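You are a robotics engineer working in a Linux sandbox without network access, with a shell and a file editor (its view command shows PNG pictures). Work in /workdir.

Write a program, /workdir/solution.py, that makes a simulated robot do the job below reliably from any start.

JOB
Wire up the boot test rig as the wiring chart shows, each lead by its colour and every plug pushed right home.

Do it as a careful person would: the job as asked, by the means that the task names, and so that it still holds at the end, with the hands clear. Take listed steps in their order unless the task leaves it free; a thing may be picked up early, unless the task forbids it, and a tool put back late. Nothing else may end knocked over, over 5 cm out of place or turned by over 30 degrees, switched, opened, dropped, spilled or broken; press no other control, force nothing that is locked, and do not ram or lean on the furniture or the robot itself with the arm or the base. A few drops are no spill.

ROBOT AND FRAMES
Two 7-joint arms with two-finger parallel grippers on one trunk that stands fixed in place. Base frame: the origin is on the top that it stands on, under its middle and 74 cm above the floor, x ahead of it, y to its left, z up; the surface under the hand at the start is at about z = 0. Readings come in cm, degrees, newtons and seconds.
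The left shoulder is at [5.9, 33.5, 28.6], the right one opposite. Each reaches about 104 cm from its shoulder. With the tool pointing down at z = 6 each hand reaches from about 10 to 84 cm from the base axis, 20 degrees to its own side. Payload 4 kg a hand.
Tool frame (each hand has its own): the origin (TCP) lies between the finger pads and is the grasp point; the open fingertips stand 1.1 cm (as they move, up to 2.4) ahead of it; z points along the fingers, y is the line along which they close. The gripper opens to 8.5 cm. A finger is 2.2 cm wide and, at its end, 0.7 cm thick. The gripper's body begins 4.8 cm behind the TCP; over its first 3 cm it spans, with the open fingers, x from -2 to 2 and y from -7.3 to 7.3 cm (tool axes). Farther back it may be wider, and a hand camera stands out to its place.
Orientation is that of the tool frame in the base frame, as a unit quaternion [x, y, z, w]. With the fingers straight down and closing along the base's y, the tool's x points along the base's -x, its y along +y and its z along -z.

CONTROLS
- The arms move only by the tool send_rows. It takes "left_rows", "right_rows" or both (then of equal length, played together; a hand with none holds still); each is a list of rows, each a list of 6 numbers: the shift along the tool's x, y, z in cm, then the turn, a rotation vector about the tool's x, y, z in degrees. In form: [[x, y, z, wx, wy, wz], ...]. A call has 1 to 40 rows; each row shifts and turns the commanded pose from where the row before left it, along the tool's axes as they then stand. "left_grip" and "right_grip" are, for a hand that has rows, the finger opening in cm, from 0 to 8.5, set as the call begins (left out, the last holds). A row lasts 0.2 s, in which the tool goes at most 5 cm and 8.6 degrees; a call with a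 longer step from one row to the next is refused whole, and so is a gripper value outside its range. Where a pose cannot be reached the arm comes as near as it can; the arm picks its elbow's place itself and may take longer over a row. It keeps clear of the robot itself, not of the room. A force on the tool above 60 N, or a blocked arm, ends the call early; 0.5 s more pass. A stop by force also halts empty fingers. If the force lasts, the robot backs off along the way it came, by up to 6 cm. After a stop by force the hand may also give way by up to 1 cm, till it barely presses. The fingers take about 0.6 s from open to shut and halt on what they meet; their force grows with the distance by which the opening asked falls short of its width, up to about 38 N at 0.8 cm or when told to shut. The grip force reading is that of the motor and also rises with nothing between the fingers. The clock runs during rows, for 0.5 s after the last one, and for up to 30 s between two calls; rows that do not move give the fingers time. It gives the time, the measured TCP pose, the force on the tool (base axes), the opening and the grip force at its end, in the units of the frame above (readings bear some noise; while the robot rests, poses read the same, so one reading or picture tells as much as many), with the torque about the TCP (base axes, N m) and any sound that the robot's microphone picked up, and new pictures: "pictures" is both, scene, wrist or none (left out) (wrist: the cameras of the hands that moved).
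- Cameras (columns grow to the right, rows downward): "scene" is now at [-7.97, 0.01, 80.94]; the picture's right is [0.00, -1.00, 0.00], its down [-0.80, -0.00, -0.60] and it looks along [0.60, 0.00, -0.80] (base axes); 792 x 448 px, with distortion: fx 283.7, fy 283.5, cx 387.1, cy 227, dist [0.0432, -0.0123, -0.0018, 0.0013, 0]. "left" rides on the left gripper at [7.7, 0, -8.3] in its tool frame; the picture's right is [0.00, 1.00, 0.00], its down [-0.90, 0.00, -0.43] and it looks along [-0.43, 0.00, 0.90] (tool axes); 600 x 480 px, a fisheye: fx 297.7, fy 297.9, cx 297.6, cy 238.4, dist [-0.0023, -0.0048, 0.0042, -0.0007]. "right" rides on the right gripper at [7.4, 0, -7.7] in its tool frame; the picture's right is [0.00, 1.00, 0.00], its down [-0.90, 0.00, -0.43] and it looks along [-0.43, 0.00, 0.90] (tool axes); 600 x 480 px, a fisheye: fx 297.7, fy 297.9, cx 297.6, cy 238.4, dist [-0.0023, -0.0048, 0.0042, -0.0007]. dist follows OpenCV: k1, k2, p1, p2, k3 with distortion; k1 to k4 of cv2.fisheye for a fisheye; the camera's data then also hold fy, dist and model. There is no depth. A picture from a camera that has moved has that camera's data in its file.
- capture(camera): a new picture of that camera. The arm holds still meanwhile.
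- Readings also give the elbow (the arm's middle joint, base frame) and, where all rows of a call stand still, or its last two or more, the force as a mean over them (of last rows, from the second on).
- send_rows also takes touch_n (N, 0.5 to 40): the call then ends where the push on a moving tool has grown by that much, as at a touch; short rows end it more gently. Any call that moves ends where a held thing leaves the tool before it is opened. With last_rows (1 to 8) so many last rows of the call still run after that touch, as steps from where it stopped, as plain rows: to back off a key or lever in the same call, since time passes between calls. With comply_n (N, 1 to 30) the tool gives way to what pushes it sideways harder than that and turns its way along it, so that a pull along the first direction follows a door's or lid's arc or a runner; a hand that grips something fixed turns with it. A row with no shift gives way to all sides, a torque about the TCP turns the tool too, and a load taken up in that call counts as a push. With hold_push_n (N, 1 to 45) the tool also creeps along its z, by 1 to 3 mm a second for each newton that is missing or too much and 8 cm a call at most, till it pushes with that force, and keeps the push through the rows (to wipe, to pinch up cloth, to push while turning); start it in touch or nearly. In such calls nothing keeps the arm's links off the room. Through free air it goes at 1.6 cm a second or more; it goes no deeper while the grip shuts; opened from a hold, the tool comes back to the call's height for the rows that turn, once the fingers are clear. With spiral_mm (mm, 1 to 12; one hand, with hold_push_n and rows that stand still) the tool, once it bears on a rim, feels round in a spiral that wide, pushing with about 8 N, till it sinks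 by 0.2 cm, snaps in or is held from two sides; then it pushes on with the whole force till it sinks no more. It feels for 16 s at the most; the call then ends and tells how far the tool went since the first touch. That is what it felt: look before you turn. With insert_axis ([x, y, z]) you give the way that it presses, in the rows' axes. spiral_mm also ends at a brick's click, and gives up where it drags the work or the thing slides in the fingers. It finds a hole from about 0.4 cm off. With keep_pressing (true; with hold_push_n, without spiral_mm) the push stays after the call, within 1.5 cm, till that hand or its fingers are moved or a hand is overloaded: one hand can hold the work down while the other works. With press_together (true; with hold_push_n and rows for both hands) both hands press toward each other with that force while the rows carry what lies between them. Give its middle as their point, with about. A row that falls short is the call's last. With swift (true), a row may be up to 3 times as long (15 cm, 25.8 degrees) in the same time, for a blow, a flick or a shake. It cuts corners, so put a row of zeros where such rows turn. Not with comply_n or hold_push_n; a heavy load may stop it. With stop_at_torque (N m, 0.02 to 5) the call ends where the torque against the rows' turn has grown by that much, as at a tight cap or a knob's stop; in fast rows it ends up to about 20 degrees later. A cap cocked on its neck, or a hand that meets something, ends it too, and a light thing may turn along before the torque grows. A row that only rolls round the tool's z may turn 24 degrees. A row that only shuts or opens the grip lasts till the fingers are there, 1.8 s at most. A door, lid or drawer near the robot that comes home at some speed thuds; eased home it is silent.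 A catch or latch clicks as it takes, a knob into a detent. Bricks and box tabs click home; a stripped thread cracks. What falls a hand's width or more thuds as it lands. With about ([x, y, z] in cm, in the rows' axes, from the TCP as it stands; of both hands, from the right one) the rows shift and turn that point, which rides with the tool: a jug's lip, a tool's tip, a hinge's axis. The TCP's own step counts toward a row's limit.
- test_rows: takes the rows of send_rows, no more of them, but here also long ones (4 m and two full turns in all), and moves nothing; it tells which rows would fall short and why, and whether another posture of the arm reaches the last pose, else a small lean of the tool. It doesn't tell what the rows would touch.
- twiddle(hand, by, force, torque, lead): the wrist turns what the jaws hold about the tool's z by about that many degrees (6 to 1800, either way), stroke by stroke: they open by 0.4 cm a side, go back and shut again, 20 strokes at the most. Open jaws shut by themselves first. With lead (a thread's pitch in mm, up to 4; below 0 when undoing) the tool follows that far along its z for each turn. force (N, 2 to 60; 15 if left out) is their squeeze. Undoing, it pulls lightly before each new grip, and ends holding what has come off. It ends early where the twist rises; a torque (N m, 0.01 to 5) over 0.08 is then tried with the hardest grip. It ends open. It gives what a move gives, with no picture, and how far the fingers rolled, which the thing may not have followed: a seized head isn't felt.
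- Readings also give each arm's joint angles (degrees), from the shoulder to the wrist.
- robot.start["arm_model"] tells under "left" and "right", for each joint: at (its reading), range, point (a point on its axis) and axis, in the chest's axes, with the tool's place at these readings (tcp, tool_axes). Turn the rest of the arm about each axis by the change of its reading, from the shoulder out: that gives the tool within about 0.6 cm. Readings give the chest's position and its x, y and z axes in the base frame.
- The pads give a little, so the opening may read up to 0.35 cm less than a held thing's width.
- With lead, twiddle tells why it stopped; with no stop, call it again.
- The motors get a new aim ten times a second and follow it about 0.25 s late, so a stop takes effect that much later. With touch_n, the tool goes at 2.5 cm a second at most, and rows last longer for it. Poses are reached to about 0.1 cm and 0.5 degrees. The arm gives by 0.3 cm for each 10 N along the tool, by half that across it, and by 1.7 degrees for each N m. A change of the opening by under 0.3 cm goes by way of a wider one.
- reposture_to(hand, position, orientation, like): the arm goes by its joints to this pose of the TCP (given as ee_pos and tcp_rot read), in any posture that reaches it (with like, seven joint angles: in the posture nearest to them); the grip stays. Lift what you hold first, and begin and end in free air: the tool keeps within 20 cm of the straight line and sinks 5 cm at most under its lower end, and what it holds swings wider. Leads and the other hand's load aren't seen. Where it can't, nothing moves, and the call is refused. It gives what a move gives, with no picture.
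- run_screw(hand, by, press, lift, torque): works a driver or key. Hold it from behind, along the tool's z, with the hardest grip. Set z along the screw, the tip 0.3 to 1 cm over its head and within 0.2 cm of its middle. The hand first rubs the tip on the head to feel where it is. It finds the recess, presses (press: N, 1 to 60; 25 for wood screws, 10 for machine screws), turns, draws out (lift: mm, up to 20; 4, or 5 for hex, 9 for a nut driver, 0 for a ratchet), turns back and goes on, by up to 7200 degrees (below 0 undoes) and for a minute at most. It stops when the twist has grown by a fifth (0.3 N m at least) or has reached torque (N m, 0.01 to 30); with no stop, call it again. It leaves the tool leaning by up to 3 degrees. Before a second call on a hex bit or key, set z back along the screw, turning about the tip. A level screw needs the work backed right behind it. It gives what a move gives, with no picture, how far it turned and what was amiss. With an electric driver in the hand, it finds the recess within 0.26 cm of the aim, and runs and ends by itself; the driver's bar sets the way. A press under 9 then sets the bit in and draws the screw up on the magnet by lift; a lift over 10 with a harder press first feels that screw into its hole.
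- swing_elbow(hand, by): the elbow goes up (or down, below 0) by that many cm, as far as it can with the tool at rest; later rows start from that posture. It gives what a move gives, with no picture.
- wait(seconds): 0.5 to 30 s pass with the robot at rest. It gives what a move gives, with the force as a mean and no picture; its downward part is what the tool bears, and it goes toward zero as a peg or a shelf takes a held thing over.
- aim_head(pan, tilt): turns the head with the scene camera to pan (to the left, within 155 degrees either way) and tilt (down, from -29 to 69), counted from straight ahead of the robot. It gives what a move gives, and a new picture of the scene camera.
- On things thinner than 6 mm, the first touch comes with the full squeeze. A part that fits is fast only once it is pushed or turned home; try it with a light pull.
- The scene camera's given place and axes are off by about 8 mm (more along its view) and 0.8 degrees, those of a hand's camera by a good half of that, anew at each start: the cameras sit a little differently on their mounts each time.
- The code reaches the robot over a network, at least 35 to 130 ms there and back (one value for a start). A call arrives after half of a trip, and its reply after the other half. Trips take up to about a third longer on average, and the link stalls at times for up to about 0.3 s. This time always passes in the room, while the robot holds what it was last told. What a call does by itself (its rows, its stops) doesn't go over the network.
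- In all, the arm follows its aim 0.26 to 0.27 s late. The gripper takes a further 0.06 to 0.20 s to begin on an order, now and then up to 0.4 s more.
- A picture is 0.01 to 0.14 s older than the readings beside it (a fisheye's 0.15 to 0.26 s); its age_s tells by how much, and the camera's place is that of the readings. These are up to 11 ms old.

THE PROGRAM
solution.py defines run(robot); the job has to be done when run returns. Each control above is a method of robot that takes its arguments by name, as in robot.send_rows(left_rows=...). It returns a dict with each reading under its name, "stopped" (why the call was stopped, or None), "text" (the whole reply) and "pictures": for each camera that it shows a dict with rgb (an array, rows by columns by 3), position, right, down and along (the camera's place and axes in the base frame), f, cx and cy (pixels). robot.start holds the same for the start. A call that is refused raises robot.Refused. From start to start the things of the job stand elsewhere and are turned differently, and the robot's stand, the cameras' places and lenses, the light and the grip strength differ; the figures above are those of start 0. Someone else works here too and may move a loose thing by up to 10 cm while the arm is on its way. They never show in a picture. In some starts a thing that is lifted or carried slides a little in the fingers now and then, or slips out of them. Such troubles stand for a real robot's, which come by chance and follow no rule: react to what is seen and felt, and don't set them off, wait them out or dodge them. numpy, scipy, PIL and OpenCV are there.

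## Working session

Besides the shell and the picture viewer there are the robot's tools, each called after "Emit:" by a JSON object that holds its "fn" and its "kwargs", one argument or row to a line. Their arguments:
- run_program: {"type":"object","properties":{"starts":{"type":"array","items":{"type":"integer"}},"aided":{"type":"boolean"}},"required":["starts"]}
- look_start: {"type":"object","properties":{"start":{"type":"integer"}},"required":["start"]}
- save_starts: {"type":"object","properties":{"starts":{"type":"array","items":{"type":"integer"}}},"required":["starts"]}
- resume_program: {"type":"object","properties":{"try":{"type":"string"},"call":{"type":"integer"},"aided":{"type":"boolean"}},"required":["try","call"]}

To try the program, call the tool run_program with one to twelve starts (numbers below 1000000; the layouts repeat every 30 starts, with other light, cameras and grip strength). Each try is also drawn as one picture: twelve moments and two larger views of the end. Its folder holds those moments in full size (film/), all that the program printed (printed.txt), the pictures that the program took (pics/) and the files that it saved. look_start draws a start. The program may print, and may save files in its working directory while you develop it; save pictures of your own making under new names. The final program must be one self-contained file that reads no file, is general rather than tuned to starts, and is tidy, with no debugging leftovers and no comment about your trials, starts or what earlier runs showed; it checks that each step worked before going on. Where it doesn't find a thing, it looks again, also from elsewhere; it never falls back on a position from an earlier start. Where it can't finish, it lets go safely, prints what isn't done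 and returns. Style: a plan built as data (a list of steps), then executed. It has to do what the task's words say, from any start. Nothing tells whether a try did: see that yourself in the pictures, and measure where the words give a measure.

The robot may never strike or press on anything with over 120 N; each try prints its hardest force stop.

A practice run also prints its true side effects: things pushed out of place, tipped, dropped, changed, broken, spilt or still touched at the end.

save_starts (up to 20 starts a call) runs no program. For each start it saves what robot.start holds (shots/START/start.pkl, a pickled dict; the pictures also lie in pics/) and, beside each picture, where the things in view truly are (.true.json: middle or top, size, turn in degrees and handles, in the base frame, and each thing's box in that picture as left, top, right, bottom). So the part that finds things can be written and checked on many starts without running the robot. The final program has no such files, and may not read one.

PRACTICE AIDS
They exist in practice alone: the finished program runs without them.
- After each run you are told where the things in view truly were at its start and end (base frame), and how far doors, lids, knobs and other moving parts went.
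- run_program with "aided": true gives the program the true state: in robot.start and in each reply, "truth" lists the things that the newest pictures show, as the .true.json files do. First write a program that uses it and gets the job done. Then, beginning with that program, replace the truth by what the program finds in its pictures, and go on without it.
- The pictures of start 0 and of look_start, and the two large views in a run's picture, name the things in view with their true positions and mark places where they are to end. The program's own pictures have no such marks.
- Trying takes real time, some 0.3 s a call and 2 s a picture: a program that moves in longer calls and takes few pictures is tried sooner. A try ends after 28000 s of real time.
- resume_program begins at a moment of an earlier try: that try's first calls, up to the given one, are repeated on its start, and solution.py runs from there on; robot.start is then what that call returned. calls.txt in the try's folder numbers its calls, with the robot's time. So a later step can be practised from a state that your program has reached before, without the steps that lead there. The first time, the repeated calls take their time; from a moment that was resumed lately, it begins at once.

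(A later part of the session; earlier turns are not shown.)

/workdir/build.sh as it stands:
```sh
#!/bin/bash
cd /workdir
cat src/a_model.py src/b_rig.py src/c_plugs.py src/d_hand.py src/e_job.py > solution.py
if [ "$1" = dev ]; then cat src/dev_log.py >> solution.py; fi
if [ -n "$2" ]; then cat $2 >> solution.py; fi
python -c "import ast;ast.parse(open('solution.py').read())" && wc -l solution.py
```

View /workdir/tmp/s397c.png

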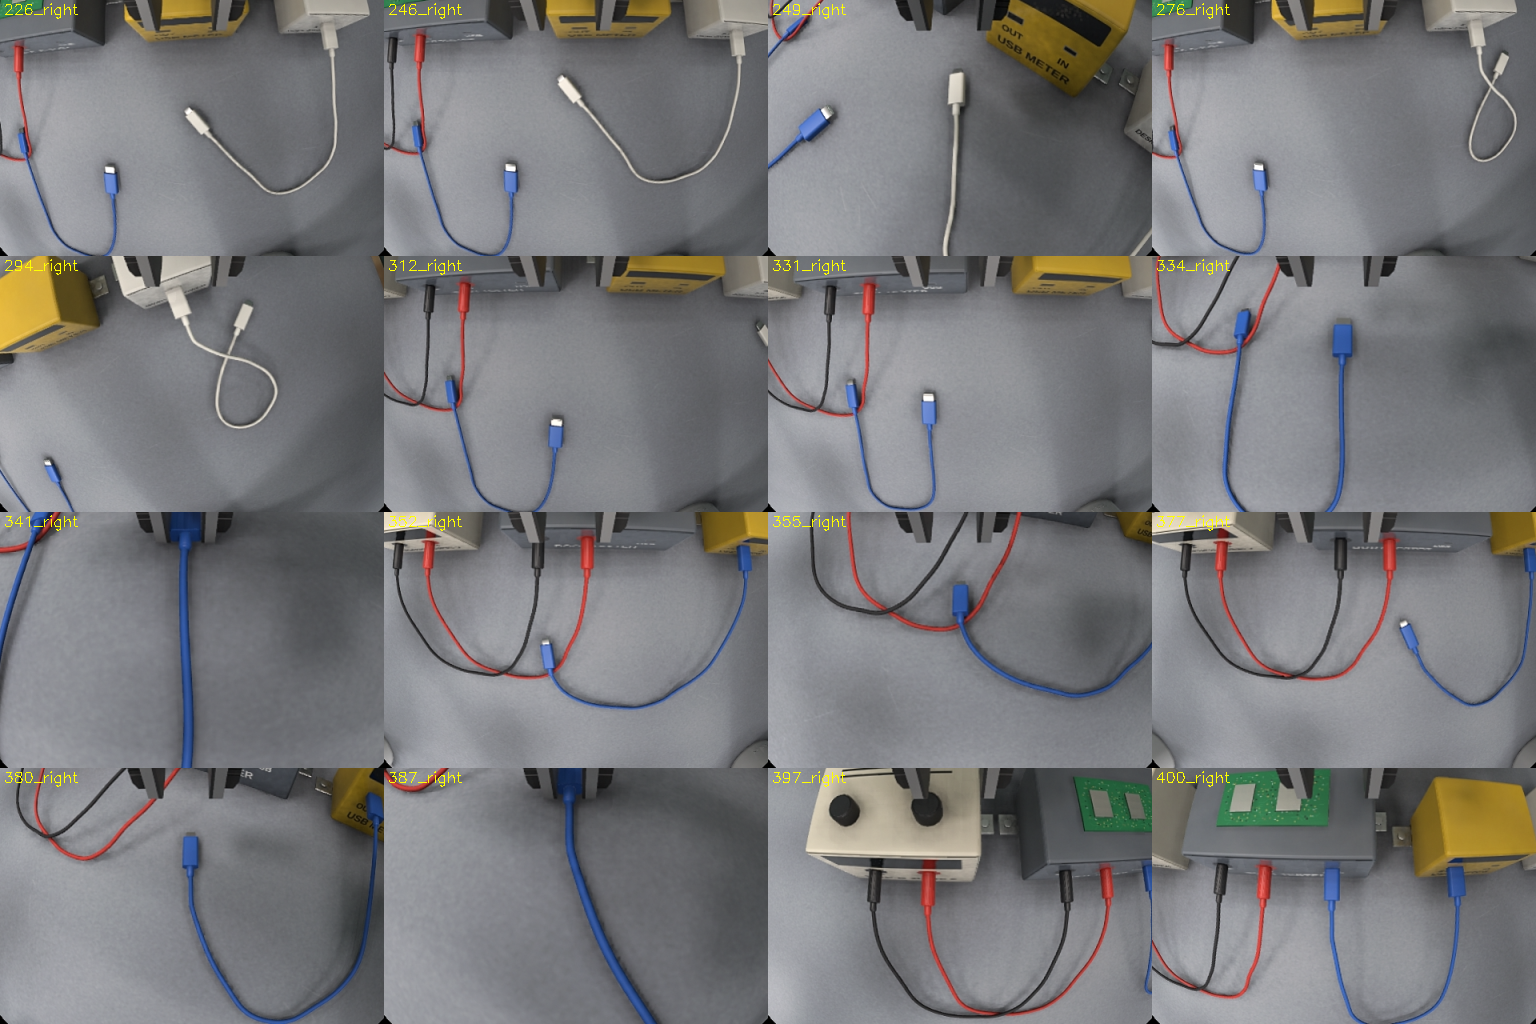

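```bash
cd /workdir && ./build.sh && cp solution.py tmp/final_v6.py && cp -r src src_bak_v6 && md5sum solution.py && tail -38 solution.py
```

```text
1247 solution.py
1ba14b34f60735f29d5233af076be2bd  solution.py


# ------------------------------------------------------------------------------------------------
# The plan

Step = namedtuple('Step', 'title action arguments tries')
ROUNDS = 5
PATIENCE = 3600  # seconds after which no new round is begun


def carry_out(job, plan):
    """Does the steps in turn, each until it works or its tries are used up; tells whether all worked."""
    worked = 0
    for step in plan:
        for _ in range(step.tries):
            try:
                step.action(*step.arguments)
                worked += 1
                break
            except (Setback, job.robot.Refused) as setback:
                print(f'{step.title}: {setback}')
                job.steady()
    return worked == len(plan)


def run(robot):
    job = Job(robot)
    preparation = [Step('Make room', job.make_room, (), 2), Step('Find the rig', job.survey, (), 3)]
    carry_out(job, preparation)
    if job.rig:
        carry_out(job, [Step('Find the leads', job.scan, (), 2)])
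        for _ in range(ROUNDS):
            wiring = [Step(f'Plug {LEAD_OF[name]} into {name}', job.connect, (name,), 5) for name in job.socket_order()]
            if wiring and job.readings['time'] < PATIENCE:
                carry_out(job, wiring + [Step('Look the plugs over', job.inspect, (), 2)])
    carry_out(job, [Step('Clear the hands', job.clear_hands, (), 2)])
    undone = [f'{LEAD_OF[name]} in {name}' for name in SOCKETS if name not in job.seated]
    print('Not done: ' + ', '.join(undone) if undone else 'All eight plugs are home.')
```

Emit:
{"fn": "run_program", "kwargs": {
  "starts": [421,424,427,428,432,435,439,442,445,448]
}}

```text
start 421: the program ran to its end; ended at 454 s after 248 calls; force stops 0; side effects: none; picture: runs/063_start421/film.png
truly, at the start (base frame, cm): black lead middle [23.2, 22.0, 0.2]; black banana plug middle [29.0, 31.5, 0.6], turned -55.0 degrees; black banana plug middle [34.2, 24.1, 0.6], turned -55.0 degrees; red lead middle [28.5, 9.6, 0.2]; red banana plug middle [39.6, 8.4, 0.6], turned -120.0 degrees; red banana plug middle [35.1, 0.6, 0.6], turned -120.0 degrees; blue lead middle [27.5, -9.2, 0.2]; blue slim usb plug middle [38.2, -8.8, 0.4], turned -113.0 degrees; blue wide usb plug middle [34.8, -17.1, 0.5], turned -113.0 degrees; white lead middle [20.7, -32.7, 0.2]; white slim usb plug middle [26.6, -23.8, 0.4], turned -59.0 degrees; white wide usb plug middle [31.5, -31.4, 0.5], turned -59.0 degrees
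truly, at the end (base frame, cm): black lead middle [34.7, 13.3, 2.8]; black banana plug middle [44.0, 21.9, 5.0], turned -90.0 degrees; black banana plug middle [44.0, 5.0, 5.0], turned -90.0 degrees; red lead middle [34.7, 8.9, 2.6]; red banana plug middle [44.0, 17.1, 5.0], turned -90.0 degrees; red banana plug middle [44.0, 0.5, 5.0], turned -90.0 degrees; blue lead middle [34.2, -11.1, 3.0]; blue slim usb plug middle [43.5, -5.5, 5.0], turned -90.0 degrees; blue wide usb plug middle [43.6, -16.6, 5.1], turned -90.0 degrees; white lead middle [34.3, -27.5, 3.0]; white slim usb plug middle [43.5, -21.4, 5.0], turned -90.0 degrees; white wide usb plug middle [43.6, -33.5, 5.1], turned -90.0 degrees
Plug white into meter IN: its plug lay out of reach
All eight plugs are home.

start 424: the program ran to its end; ended at 423 s after 236 calls; force stops 0; side effects: none; picture: runs/063_start424/film.png
truly, at the start (base frame, cm): black lead middle [29.1, 29.1, 0.2]; black banana plug middle [40.0, 26.8, 0.6], turned -126.0 degrees; black banana plug middle [34.7, 19.5, 0.6], turned -126.0 degrees; red lead middle [30.0, 10.2, 0.2]; red banana plug middle [41.1, 10.5, 0.6], turned -112.0 degrees; red banana plug middle [37.7, 2.1, 0.6], turned -112.0 degrees; blue lead middle [26.1, -4.4, 0.2]; blue slim usb plug middle [36.6, -2.4, 0.4], turned -104.0 degrees; blue wide usb plug middle [34.5, -11.1, 0.5], turned -104.0 degrees; white lead middle [25.6, -27.8, 0.2]; white slim usb plug middle [36.1, -25.7, 0.4], turned -104.0 degrees; white wide usb plug middle [34.1, -34.5, 0.5], turned -104.0 degrees
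truly, at the end (base frame, cm): black lead middle [34.7, 13.4, 2.8]; black banana plug middle [44.0, 21.9, 5.0], turned -90.0 degrees; black banana plug middle [44.0, 5.0, 5.0], turned -90.0 degrees; red lead middle [34.7, 8.8, 2.7]; red banana plug middle [44.0, 17.1, 5.0], turned -90.0 degrees; red banana plug middle [44.0, 0.5, 5.0], turned -90.0 degrees; blue lead middle [34.2, -11.1, 3.2]; blue slim usb plug middle [43.5, -5.5, 5.1], turned -90.0 degrees; blue wide usb plug middle [43.6, -16.6, 5.1], turned -90.0 degrees; white lead middle [34.2, -27.5, 3.1]; white slim usb plug middle [43.5, -21.4, 5.0], turned -90.0 degrees; white wide usb plug middle [43.6, -33.5, 5.1], turned -90.0 degrees
Plug black into supply -: its plug lay out of reach
All eight plugs are home.

start 427: the program ran to its end; ended at 583 s after 315 calls; force stops 0; side effects: none; picture: runs/063_start427/film.png
truly, at the start (base frame, cm): black lead middle [23.4, 20.9, 0.2]; black banana plug middle [34.3, 22.9, 0.6], turned -103.0 degrees; black banana plug middle [32.2, 14.2, 0.6], turned -103.0 degrees; red lead middle [23.4, -7.2, 0.2]; red banana plug middle [32.1, -0.4, 0.6], turned -76.0 degrees; red banana plug middle [34.4, -9.1, 0.6], turned -76.0 degrees; blue lead middle [14.1, -8.3, 0.3]; blue slim usb plug middle [24.1, -4.4, 0.5], turned -92.0 degrees; blue wide usb plug middle [23.6, -13.4, 0.5], turned -94.0 degrees; white lead middle [21.7, -36.2, 0.2]; white slim usb plug middle [27.5, -27.2, 0.4], turned -57.0 degrees; white wide usb plug middle [32.4, -34.7, 0.5], turned -57.0 degrees
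truly, at the end (base frame, cm): black lead middle [29.7, 8.3, 2.7]; black banana plug middle [39.0, 16.9, 5.0], turned -90.0 degrees; black banana plug middle [39.0, 0.0, 5.0], turned -90.0 degrees; red lead middle [30.4, 2.0, 2.2]; red banana plug middle [39.0, 12.1, 5.0], turned -89.0 degrees; red banana plug middle [39.0, -4.5, 5.0], turned -89.0 degrees; blue lead middle [29.3, -16.1, 2.7]; blue slim usb plug middle [38.5, -10.5, 5.0], turned -90.0 degrees; blue wide usb plug middle [38.6, -21.6, 5.0], turned -90.0 degrees; white lead middle [29.3, -32.6, 2.8]; white slim usb plug middle [38.5, -26.4, 5.0], turned -90.0 degrees; white wide usb plug middle [38.6, -38.5, 5.0], turned -90.0 degrees
Plug white into meter IN: its plug lay out of reach
Plug blue into tester USB: the fingers couldn't get at its plug
Plug blue into tester USB: the fingers couldn't get at its plug
Plug blue into tester USB: the fingers couldn't get at its plug
All eight plugs are home.

start 428: the program ran to its end; ended at 411 s after 231 calls; force stops 0; side effects: none; picture: runs/063_start428/film.png
truly, at the start (base frame, cm): black lead middle [12.0, 18.0, 0.2]; black banana plug middle [22.5, 21.9, 0.6], turned -93.0 degrees; black banana plug middle [21.9, 12.9, 0.6], turned -93.0 degrees; red lead middle [19.6, -5.9, 0.2]; red banana plug middle [28.9, 0.3, 0.6], turned -80.0 degrees; red banana plug middle [30.5, -8.5, 0.6], turned -80.0 degrees; blue lead middle [25.2, -16.6, 0.2]; blue slim usb plug middle [35.9, -17.7, 0.4], turned -121.0 degrees; blue wide usb plug middle [31.4, -25.5, 0.5], turned -121.0 degrees; white lead middle [20.4, -32.1, 0.2]; white slim usb plug middle [31.1, -32.3, 0.4], turned -116.0 degrees; white wide usb plug middle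 [27.2, -40.4, 0.5], turned -116.0 degrees
truly, at the end (base frame, cm): black lead middle [29.7, 8.3, 2.8]; black banana plug middle [39.0, 16.9, 5.0], turned -90.0 degrees; black banana plug middle [39.0, 0.0, 5.0], turned -90.0 degrees; red lead middle [29.7, 3.9, 2.6]; red banana plug middle [39.0, 12.1, 5.0], turned -90.0 degrees; red banana plug middle [39.0, -4.5, 5.0], turned -91.0 degrees; blue lead middle [29.2, -16.1, 3.0]; blue slim usb plug middle [38.5, -10.5, 5.0], turned -90.0 degrees; blue wide usb plug middle [38.6, -21.6, 5.1], turned -90.0 degrees; white lead middle [29.3, -32.4, 3.0]; white slim usb plug middle [38.5, -26.4, 5.0], turned -90.0 degrees; white wide usb plug middle [38.6, -38.5, 5.1], turned -90.0 degrees
Plug white into charger 5V: its plug lay out of reach
All eight plugs are home.

start 432: the program ran to its end; ended at 365 s after 214 calls; force stops 0; side effects: none; picture: runs/063_start432/film.png
truly, at the start (base frame, cm): black lead middle [26.7, 25.5, 0.2]; black banana plug middle [37.0, 29.8, 0.6], turned -91.0 degrees; black banana plug middle [36.8, 20.8, 0.6], turned -91.0 degrees; red lead middle [27.4, 8.9, 0.2]; red banana plug middle [35.7, 16.3, 0.6], turned -72.0 degrees; red banana plug middle [38.5, 7.7, 0.6], turned -72.0 degrees; blue lead middle [29.4, -11.7, 0.2]; blue slim usb plug middle [39.8, -9.4, 0.4], turned -103.0 degrees; blue wide usb plug middle [38.0, -18.3, 0.5], turned -103.0 degrees; white lead middle [21.8, -34.5, 0.2]; white slim usb plug middle [30.4, -28.1, 0.4], turned -78.0 degrees; white wide usb plug middle [32.4, -36.9, 0.5], turned -78.0 degrees
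truly, at the end (base frame, cm): black lead middle [34.7, 13.4, 2.7]; black banana plug middle [44.0, 21.9, 5.0], turned -90.0 degrees; black banana plug middle [44.0, 5.0, 5.0], turned -90.0 degrees; red lead middle [34.7, 8.8, 2.7]; red banana plug middle [44.0, 17.1, 5.0], turned -90.0 degrees; red banana plug middle [44.0, 0.5, 5.0], turned -90.0 degrees; blue lead middle [34.2, -11.1, 3.1]; blue slim usb plug middle [43.5, -5.5, 5.0], turned -90.0 degrees; blue wide usb plug middle [43.6, -16.6, 5.1], turned -90.0 degrees; white lead middle [34.3, -27.5, 3.0]; white slim usb plug middle [43.5, -21.4, 5.0], turned -90.0 degrees; white wide usb plug middle [43.6, -33.5, 5.1], turned -90.0 degrees
All eight plugs are home.

start 435: the program ran to its end; ended at 475 s after 261 calls; force stops 0; side effects: none; picture: runs/063_start435/film.png
truly, at the start (base frame, cm): black lead middle [29.3, 22.3, 0.2]; black banana plug middle [39.0, 27.7, 0.6], turned -85.0 degrees; black banana plug middle [39.8, 18.7, 0.6], turned -85.0 degrees; red lead middle [21.1, -2.7, 0.2]; red banana plug middle [32.2, -4.2, 0.6], turned -122.0 degrees; red banana plug middle [27.4, -11.9, 0.6], turned -122.0 degrees; blue lead middle [24.8, -20.5, 0.2]; blue slim usb plug middle [35.3, -18.3, 0.4], turned -103.0 degrees; blue wide usb plug middle [33.4, -27.1, 0.5], turned -103.0 degrees; white lead middle [19.4, -35.8, 0.2]; white slim usb plug middle [29.9, -37.5, 0.4], turned -125.0 degrees; white wide usb plug middle [24.9, -45.0, 0.5], turned -125.0 degrees
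truly, at the end (base frame, cm): black lead middle [29.8, 3.2, 2.7]; black banana plug middle [39.0, 11.9, 5.0], turned -90.0 degrees; black banana plug middle [39.0, -5.0, 5.0], turned -90.0 degrees; red lead middle [29.8, -1.1, 2.5]; red banana plug middle [39.0, 7.1, 5.0], turned -90.0 degrees; red banana plug middle [39.0, -9.5, 5.0], turned -90.0 degrees; blue lead middle [29.2, -21.1, 3.1]; blue slim usb plug middle [38.5, -15.5, 5.0], turned -90.0 degrees; blue wide usb plug middle [38.6, -26.6, 5.1], turned -90.0 degrees; white lead middle [29.2, -37.4, 3.1]; white slim usb plug middle [38.5, -31.4, 5.0], turned -90.0 degrees; white wide usb plug middle [38.6, -43.5, 5.1], turned -90.0 degrees
Plug black into tester -: its plug lay out of reach
Plug black into supply -: its plug lay out of reach
Plug white into charger 5V: its plug lay out of reach
All eight plugs are home.

start 439: the program ran to its end; ended at 458 s after 241 calls; force stops 0; side effects: none; picture: runs/063_start439/film.png
truly, at the start (base frame, cm): black lead middle [26.7, 31.4, 0.2]; black banana plug middle [37.7, 29.6, 0.6], turned -123.0 degrees; black banana plug middle [32.7, 22.0, 0.6], turned -123.0 degrees; red lead middle [25.4, 8.7, 0.2]; red banana plug middle [34.5, 15.1, 0.6], turned -78.0 degrees; red banana plug middle [36.3, 6.3, 0.6], turned -78.0 degrees; blue lead middle [17.8, -4.7, 0.2]; blue slim usb plug middle [28.5, -5.3, 0.4], turned -118.0 degrees; blue wide usb plug middle [24.4, -13.3, 0.5], turned -118.0 degrees; white lead middle [24.9, -28.2, 0.2]; white slim usb plug middle [35.3, -25.9, 0.4], turned -102.0 degrees; white wide usb plug middle [33.5, -34.7, 0.5], turned -102.0 degrees
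truly, at the end (base frame, cm): black lead middle [29.8, 8.2, 2.7]; black banana plug middle [39.0, 16.9, 5.0], turned -90.0 degrees; black banana plug middle [39.0, 0.0, 5.0], turned -90.0 degrees; red lead middle [29.8, 3.8, 2.6]; red banana plug middle [39.0, 12.1, 5.0], turned -90.0 degrees; red banana plug middle [39.0, -4.5, 5.0], turned -90.0 degrees; blue lead middle [29.2, -16.0, 3.1]; blue slim usb plug middle [38.5, -10.5, 5.1], turned -91.0 degrees; blue wide usb plug middle [38.6, -21.6, 5.1], turned -90.0 degrees; white lead middle [29.3, -32.4, 3.0]; white slim usb plug middle [38.5, -26.4, 5.1], turned -90.0 degrees; white wide usb plug middle [38.6, -38.5, 5.1], turned -90.0 degrees
Plug black into supply -: its plug lay out of reach
All eight plugs are home.

start 442: the program ran to its end; ended at 436 s after 241 calls; force stops 0; side effects: none; picture: runs/063_start442/film.png
truly, at the start (base frame, cm): black lead middle [15.3, 20.5, 0.2]; black banana plug middle [24.2, 27.2, 0.6], turned -77.0 degrees; black banana plug middle [26.2, 18.4, 0.6], turned -77.0 degrees; red lead middle [21.4, -1.4, 0.3]; red banana plug middle [28.1, 7.9, 0.6], turned -58.0 degrees; red banana plug middle [32.4, -0.7, 0.6], turned -62.0 degrees; blue lead middle [30.2, 0.3, 0.2]; blue slim usb plug middle [40.8, 1.5, 0.4], turned -108.0 degrees; blue wide usb plug middle [38.2, -7.1, 0.5], turned -108.0 degrees; white lead middle [28.2, -18.7, 0.2]; white slim usb plug middle [37.9, -14.2, 0.4], turned -90.0 degrees; white wide usb plug middle [38.1, -23.2, 0.5], turned -90.0 degrees
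truly, at the end (base frame, cm): black lead middle [34.7, 13.4, 2.8]; black banana plug middle [44.0, 21.9, 5.0], turned -90.0 degrees; black banana plug middle [44.0, 5.0, 5.0], turned -90.0 degrees; red lead middle [34.8, 8.9, 2.6]; red banana plug middle [44.0, 17.1, 5.0], turned -90.0 degrees; red banana plug middle [44.0, 0.5, 5.0], turned -90.0 degrees; blue lead middle [34.3, -11.0, 2.9]; blue slim usb plug middle [43.5, -5.5, 5.0], turned -90.0 degrees; blue wide usb plug middle [43.6, -16.6, 5.1], turned -91.0 degrees; white lead middle [34.2, -27.4, 3.1]; white slim usb plug middle [43.5, -21.4, 5.1], turned -89.0 degrees; white wide usb plug middle [43.6, -33.5, 5.1], turned -91.0 degrees
Plug red into tester +: its plug didn't snap in
All eight plugs are home.

start 445: the program ran to its end; ended at 389 s after 217 calls; force stops 0; side effects: none; picture: runs/063_start445/film.png
truly, at the start (base frame, cm): black lead middle [18.0, 14.9, 0.2]; black banana plug middle [26.9, 21.5, 0.6], turned -77.0 degrees; black banana plug middle [28.9, 12.8, 0.6], turned -77.0 degrees; red lead middle [23.8, -0.4, 0.2]; red banana plug middle [34.9, -0.3, 0.6], turned -113.0 degrees; red banana plug middle [31.3, -8.6, 0.6], turned -113.0 degrees; blue lead middle [28.7, -17.5, 0.2]; blue slim usb plug middle [39.4, -18.0, 0.4], turned -118.0 degrees; blue wide usb plug middle [35.3, -26.1, 0.5], turned -118.0 degrees; white lead middle [24.3, -33.7, 0.2]; white slim usb plug middle [35.0, -32.8, 0.4], turned -110.0 degrees; white wide usb plug middle [32.1, -41.3, 0.5], turned -110.0 degrees
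truly, at the end (base frame, cm): black lead middle [34.7, 8.4, 2.8]; black banana plug middle [44.0, 16.9, 5.0], turned -90.0 degrees; black banana plug middle [44.0, 0.0, 5.0], turned -90.0 degrees; red lead middle [34.7, 3.9, 2.6]; red banana plug middle [44.0, 12.1, 5.0], turned -90.0 degrees; red banana plug middle [44.0, -4.5, 5.0], turned -90.0 degrees; blue lead middle [34.2, -16.1, 3.0]; blue slim usb plug middle [43.5, -10.5, 5.0], turned -90.0 degrees; blue wide usb plug middle [43.6, -21.6, 5.1], turned -90.0 degrees; white lead middle [34.3, -32.5, 3.1]; white slim usb plug middle [43.5, -26.4, 5.0], turned -90.0 degrees; white wide usb plug middle [43.6, -38.5, 5.1], turned -90.0 degrees
All eight plugs are home.

start 448: the program ran to its end; ended at 410 s after 237 calls; force stops 0; side effects: none; picture: runs/063_start448/film.png
truly, at the start (base frame, cm): black lead middle [23.9, 14.8, 0.2]; black banana plug middle [32.4, 22.1, 0.6], turned -73.0 degrees; black banana plug middle [35.0, 13.4, 0.6], turned -73.0 degrees; red lead middle [23.7, 2.9, 0.2]; red banana plug middle [34.4, 6.1, 0.6], turned -97.0 degrees; red banana plug middle [33.3, -2.8, 0.6], turned -97.0 degrees; blue lead middle [20.5, -20.4, 0.3]; blue slim usb plug middle [31.0, -17.2, 0.4], turned -97.0 degrees; blue wide usb plug middle [29.4, -25.8, 0.5], turned -96.0 degrees; white lead middle [18.0, -29.8, 0.4]; white slim usb plug middle [28.6, -31.3, 0.4], turned -122.0 degrees; white wide usb plug middle [23.9, -38.9, 0.5], turned -123.0 degrees
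truly, at the end (base frame, cm): black lead middle [29.7, 8.4, 2.8]; black banana plug middle [39.0, 16.9, 5.0], turned -90.0 degrees; black banana plug middle [39.0, 0.0, 5.0], turned -90.0 degrees; red lead middle [29.7, 3.9, 2.7]; red banana plug middle [39.0, 12.1, 5.0], turned -90.0 degrees; red banana plug middle [39.0, -4.5, 5.0], turned -91.0 degrees; blue lead middle [29.6, -17.9, 2.9]; blue slim usb plug middle [38.5, -10.6, 5.0], turned -88.0 degrees; blue wide usb plug middle [38.6, -21.6, 5.1], turned -89.0 degrees; white lead middle [29.8, -30.0, 3.5]; white slim usb plug middle [38.5, -26.4, 5.0], turned -92.0 degrees; white wide usb plug middle [38.6, -38.5, 5.1], turned -90.0 degrees
Plug white into charger 5V: its plug lay out of reach
All eight plugs are home.
```

```bash
cd /workdir && python - <<'E'
import cv2,glob,numpy as np
ims=[]
for d in sorted(glob.glob('runs/063_start*')):
    f=sorted(glob.glob(d+'/film/*.png'))[-1]
    im=cv2.imread(f); im=cv2.resize(im,(600,int(im.shape[0]*600/im.shape[1])),interpolation=cv2.INTER_AREA)
    cv2.putText(im,d[-3:],(5,22),0,0.8,(0,255,255),2); ims.append(im)
while len(ims)%3: ims.append(np.zeros_like(ims[0]))
cv2.imwrite('tmp/ends.png',np.vstack([np.hstack(ims[i:i+3]) for i in range(0,len(ims),3)]))
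E
md5sum solution.py tmp/final_v6.py runs/063_start448/solution.py; grep -nE "open\(|pickle|truth|imwrite|start ?[0-9]|TODO|debug" solution.py; awk 'length>120' solution.py; python -m pyflakes solution.py 2>&1 | head
```

```text
1ba14b34f60735f29d5233af076be2bd  solution.py
1ba14b34f60735f29d5233af076be2bd  tmp/final_v6.py
1ba14b34f60735f29d5233af076be2bd  runs/063_start448/solution.py
python3.13: No module named pyflakes
```

View /workdir/tmp/ends.png

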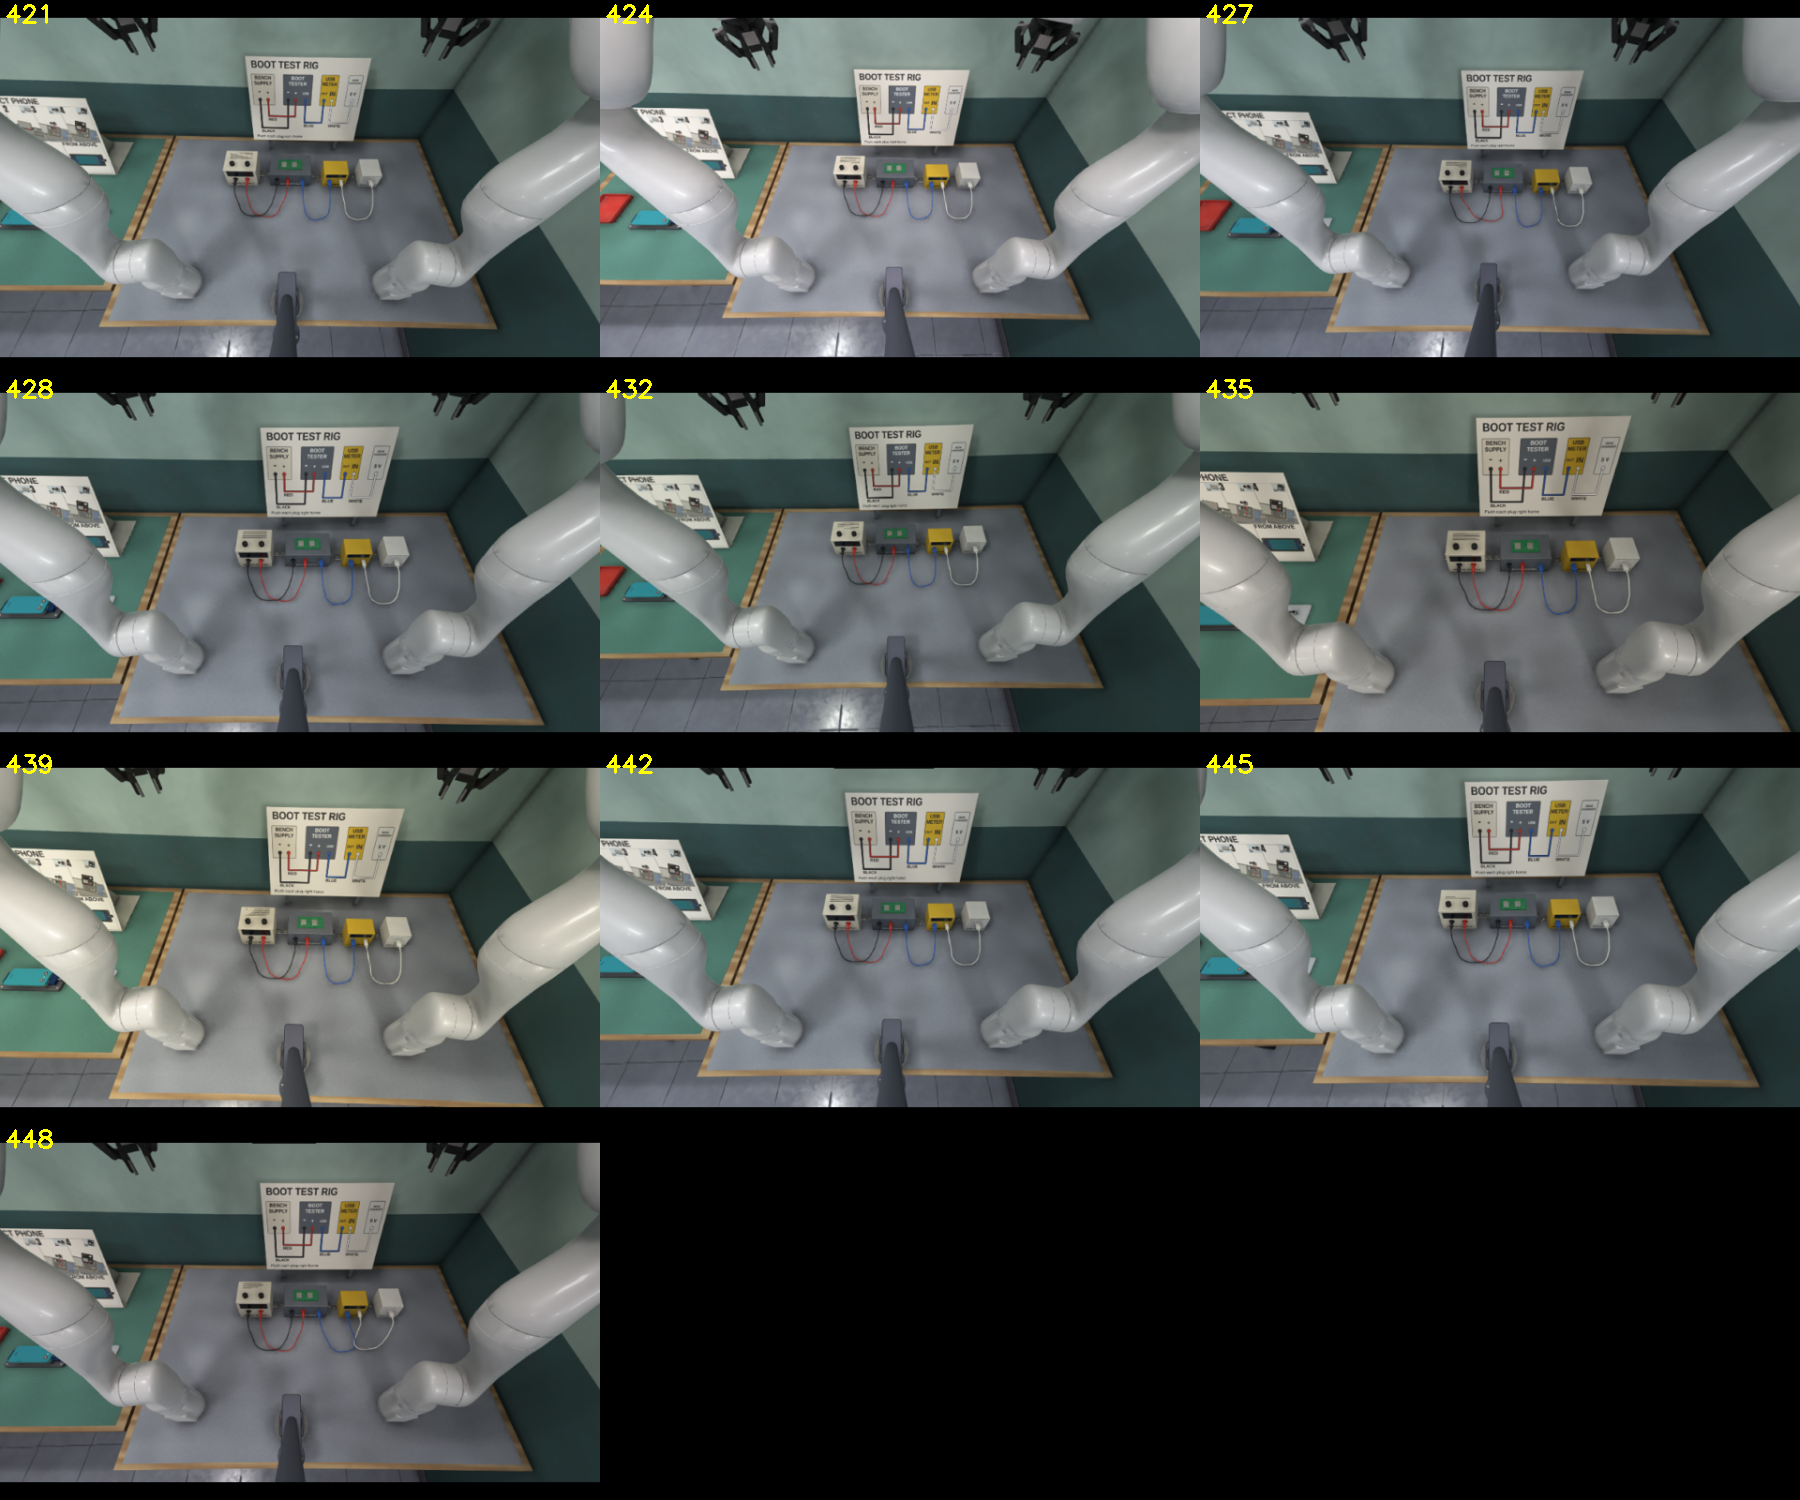

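View /workdir/runs/063_start448/film.png

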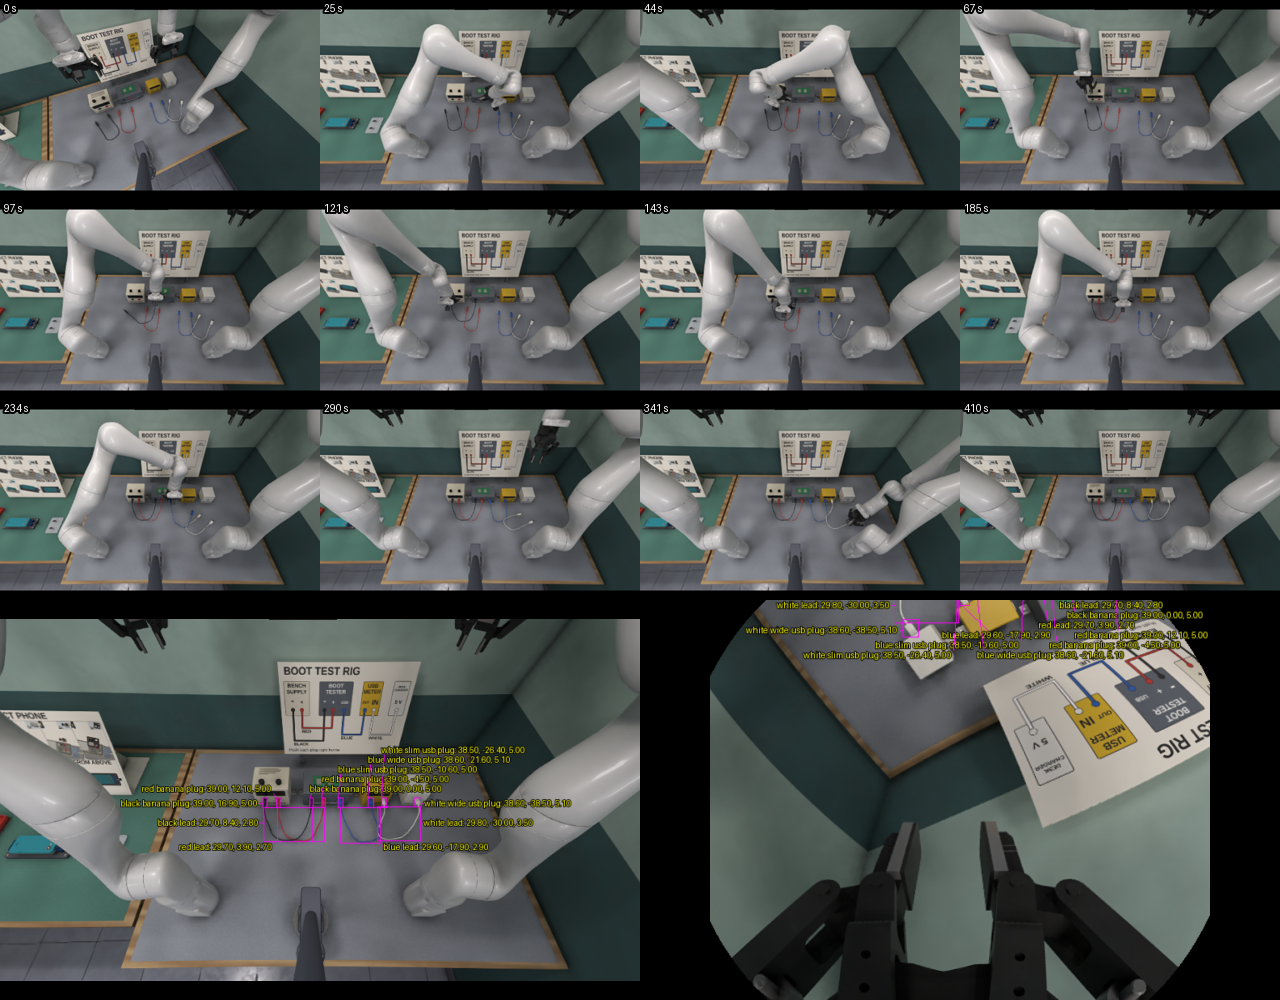

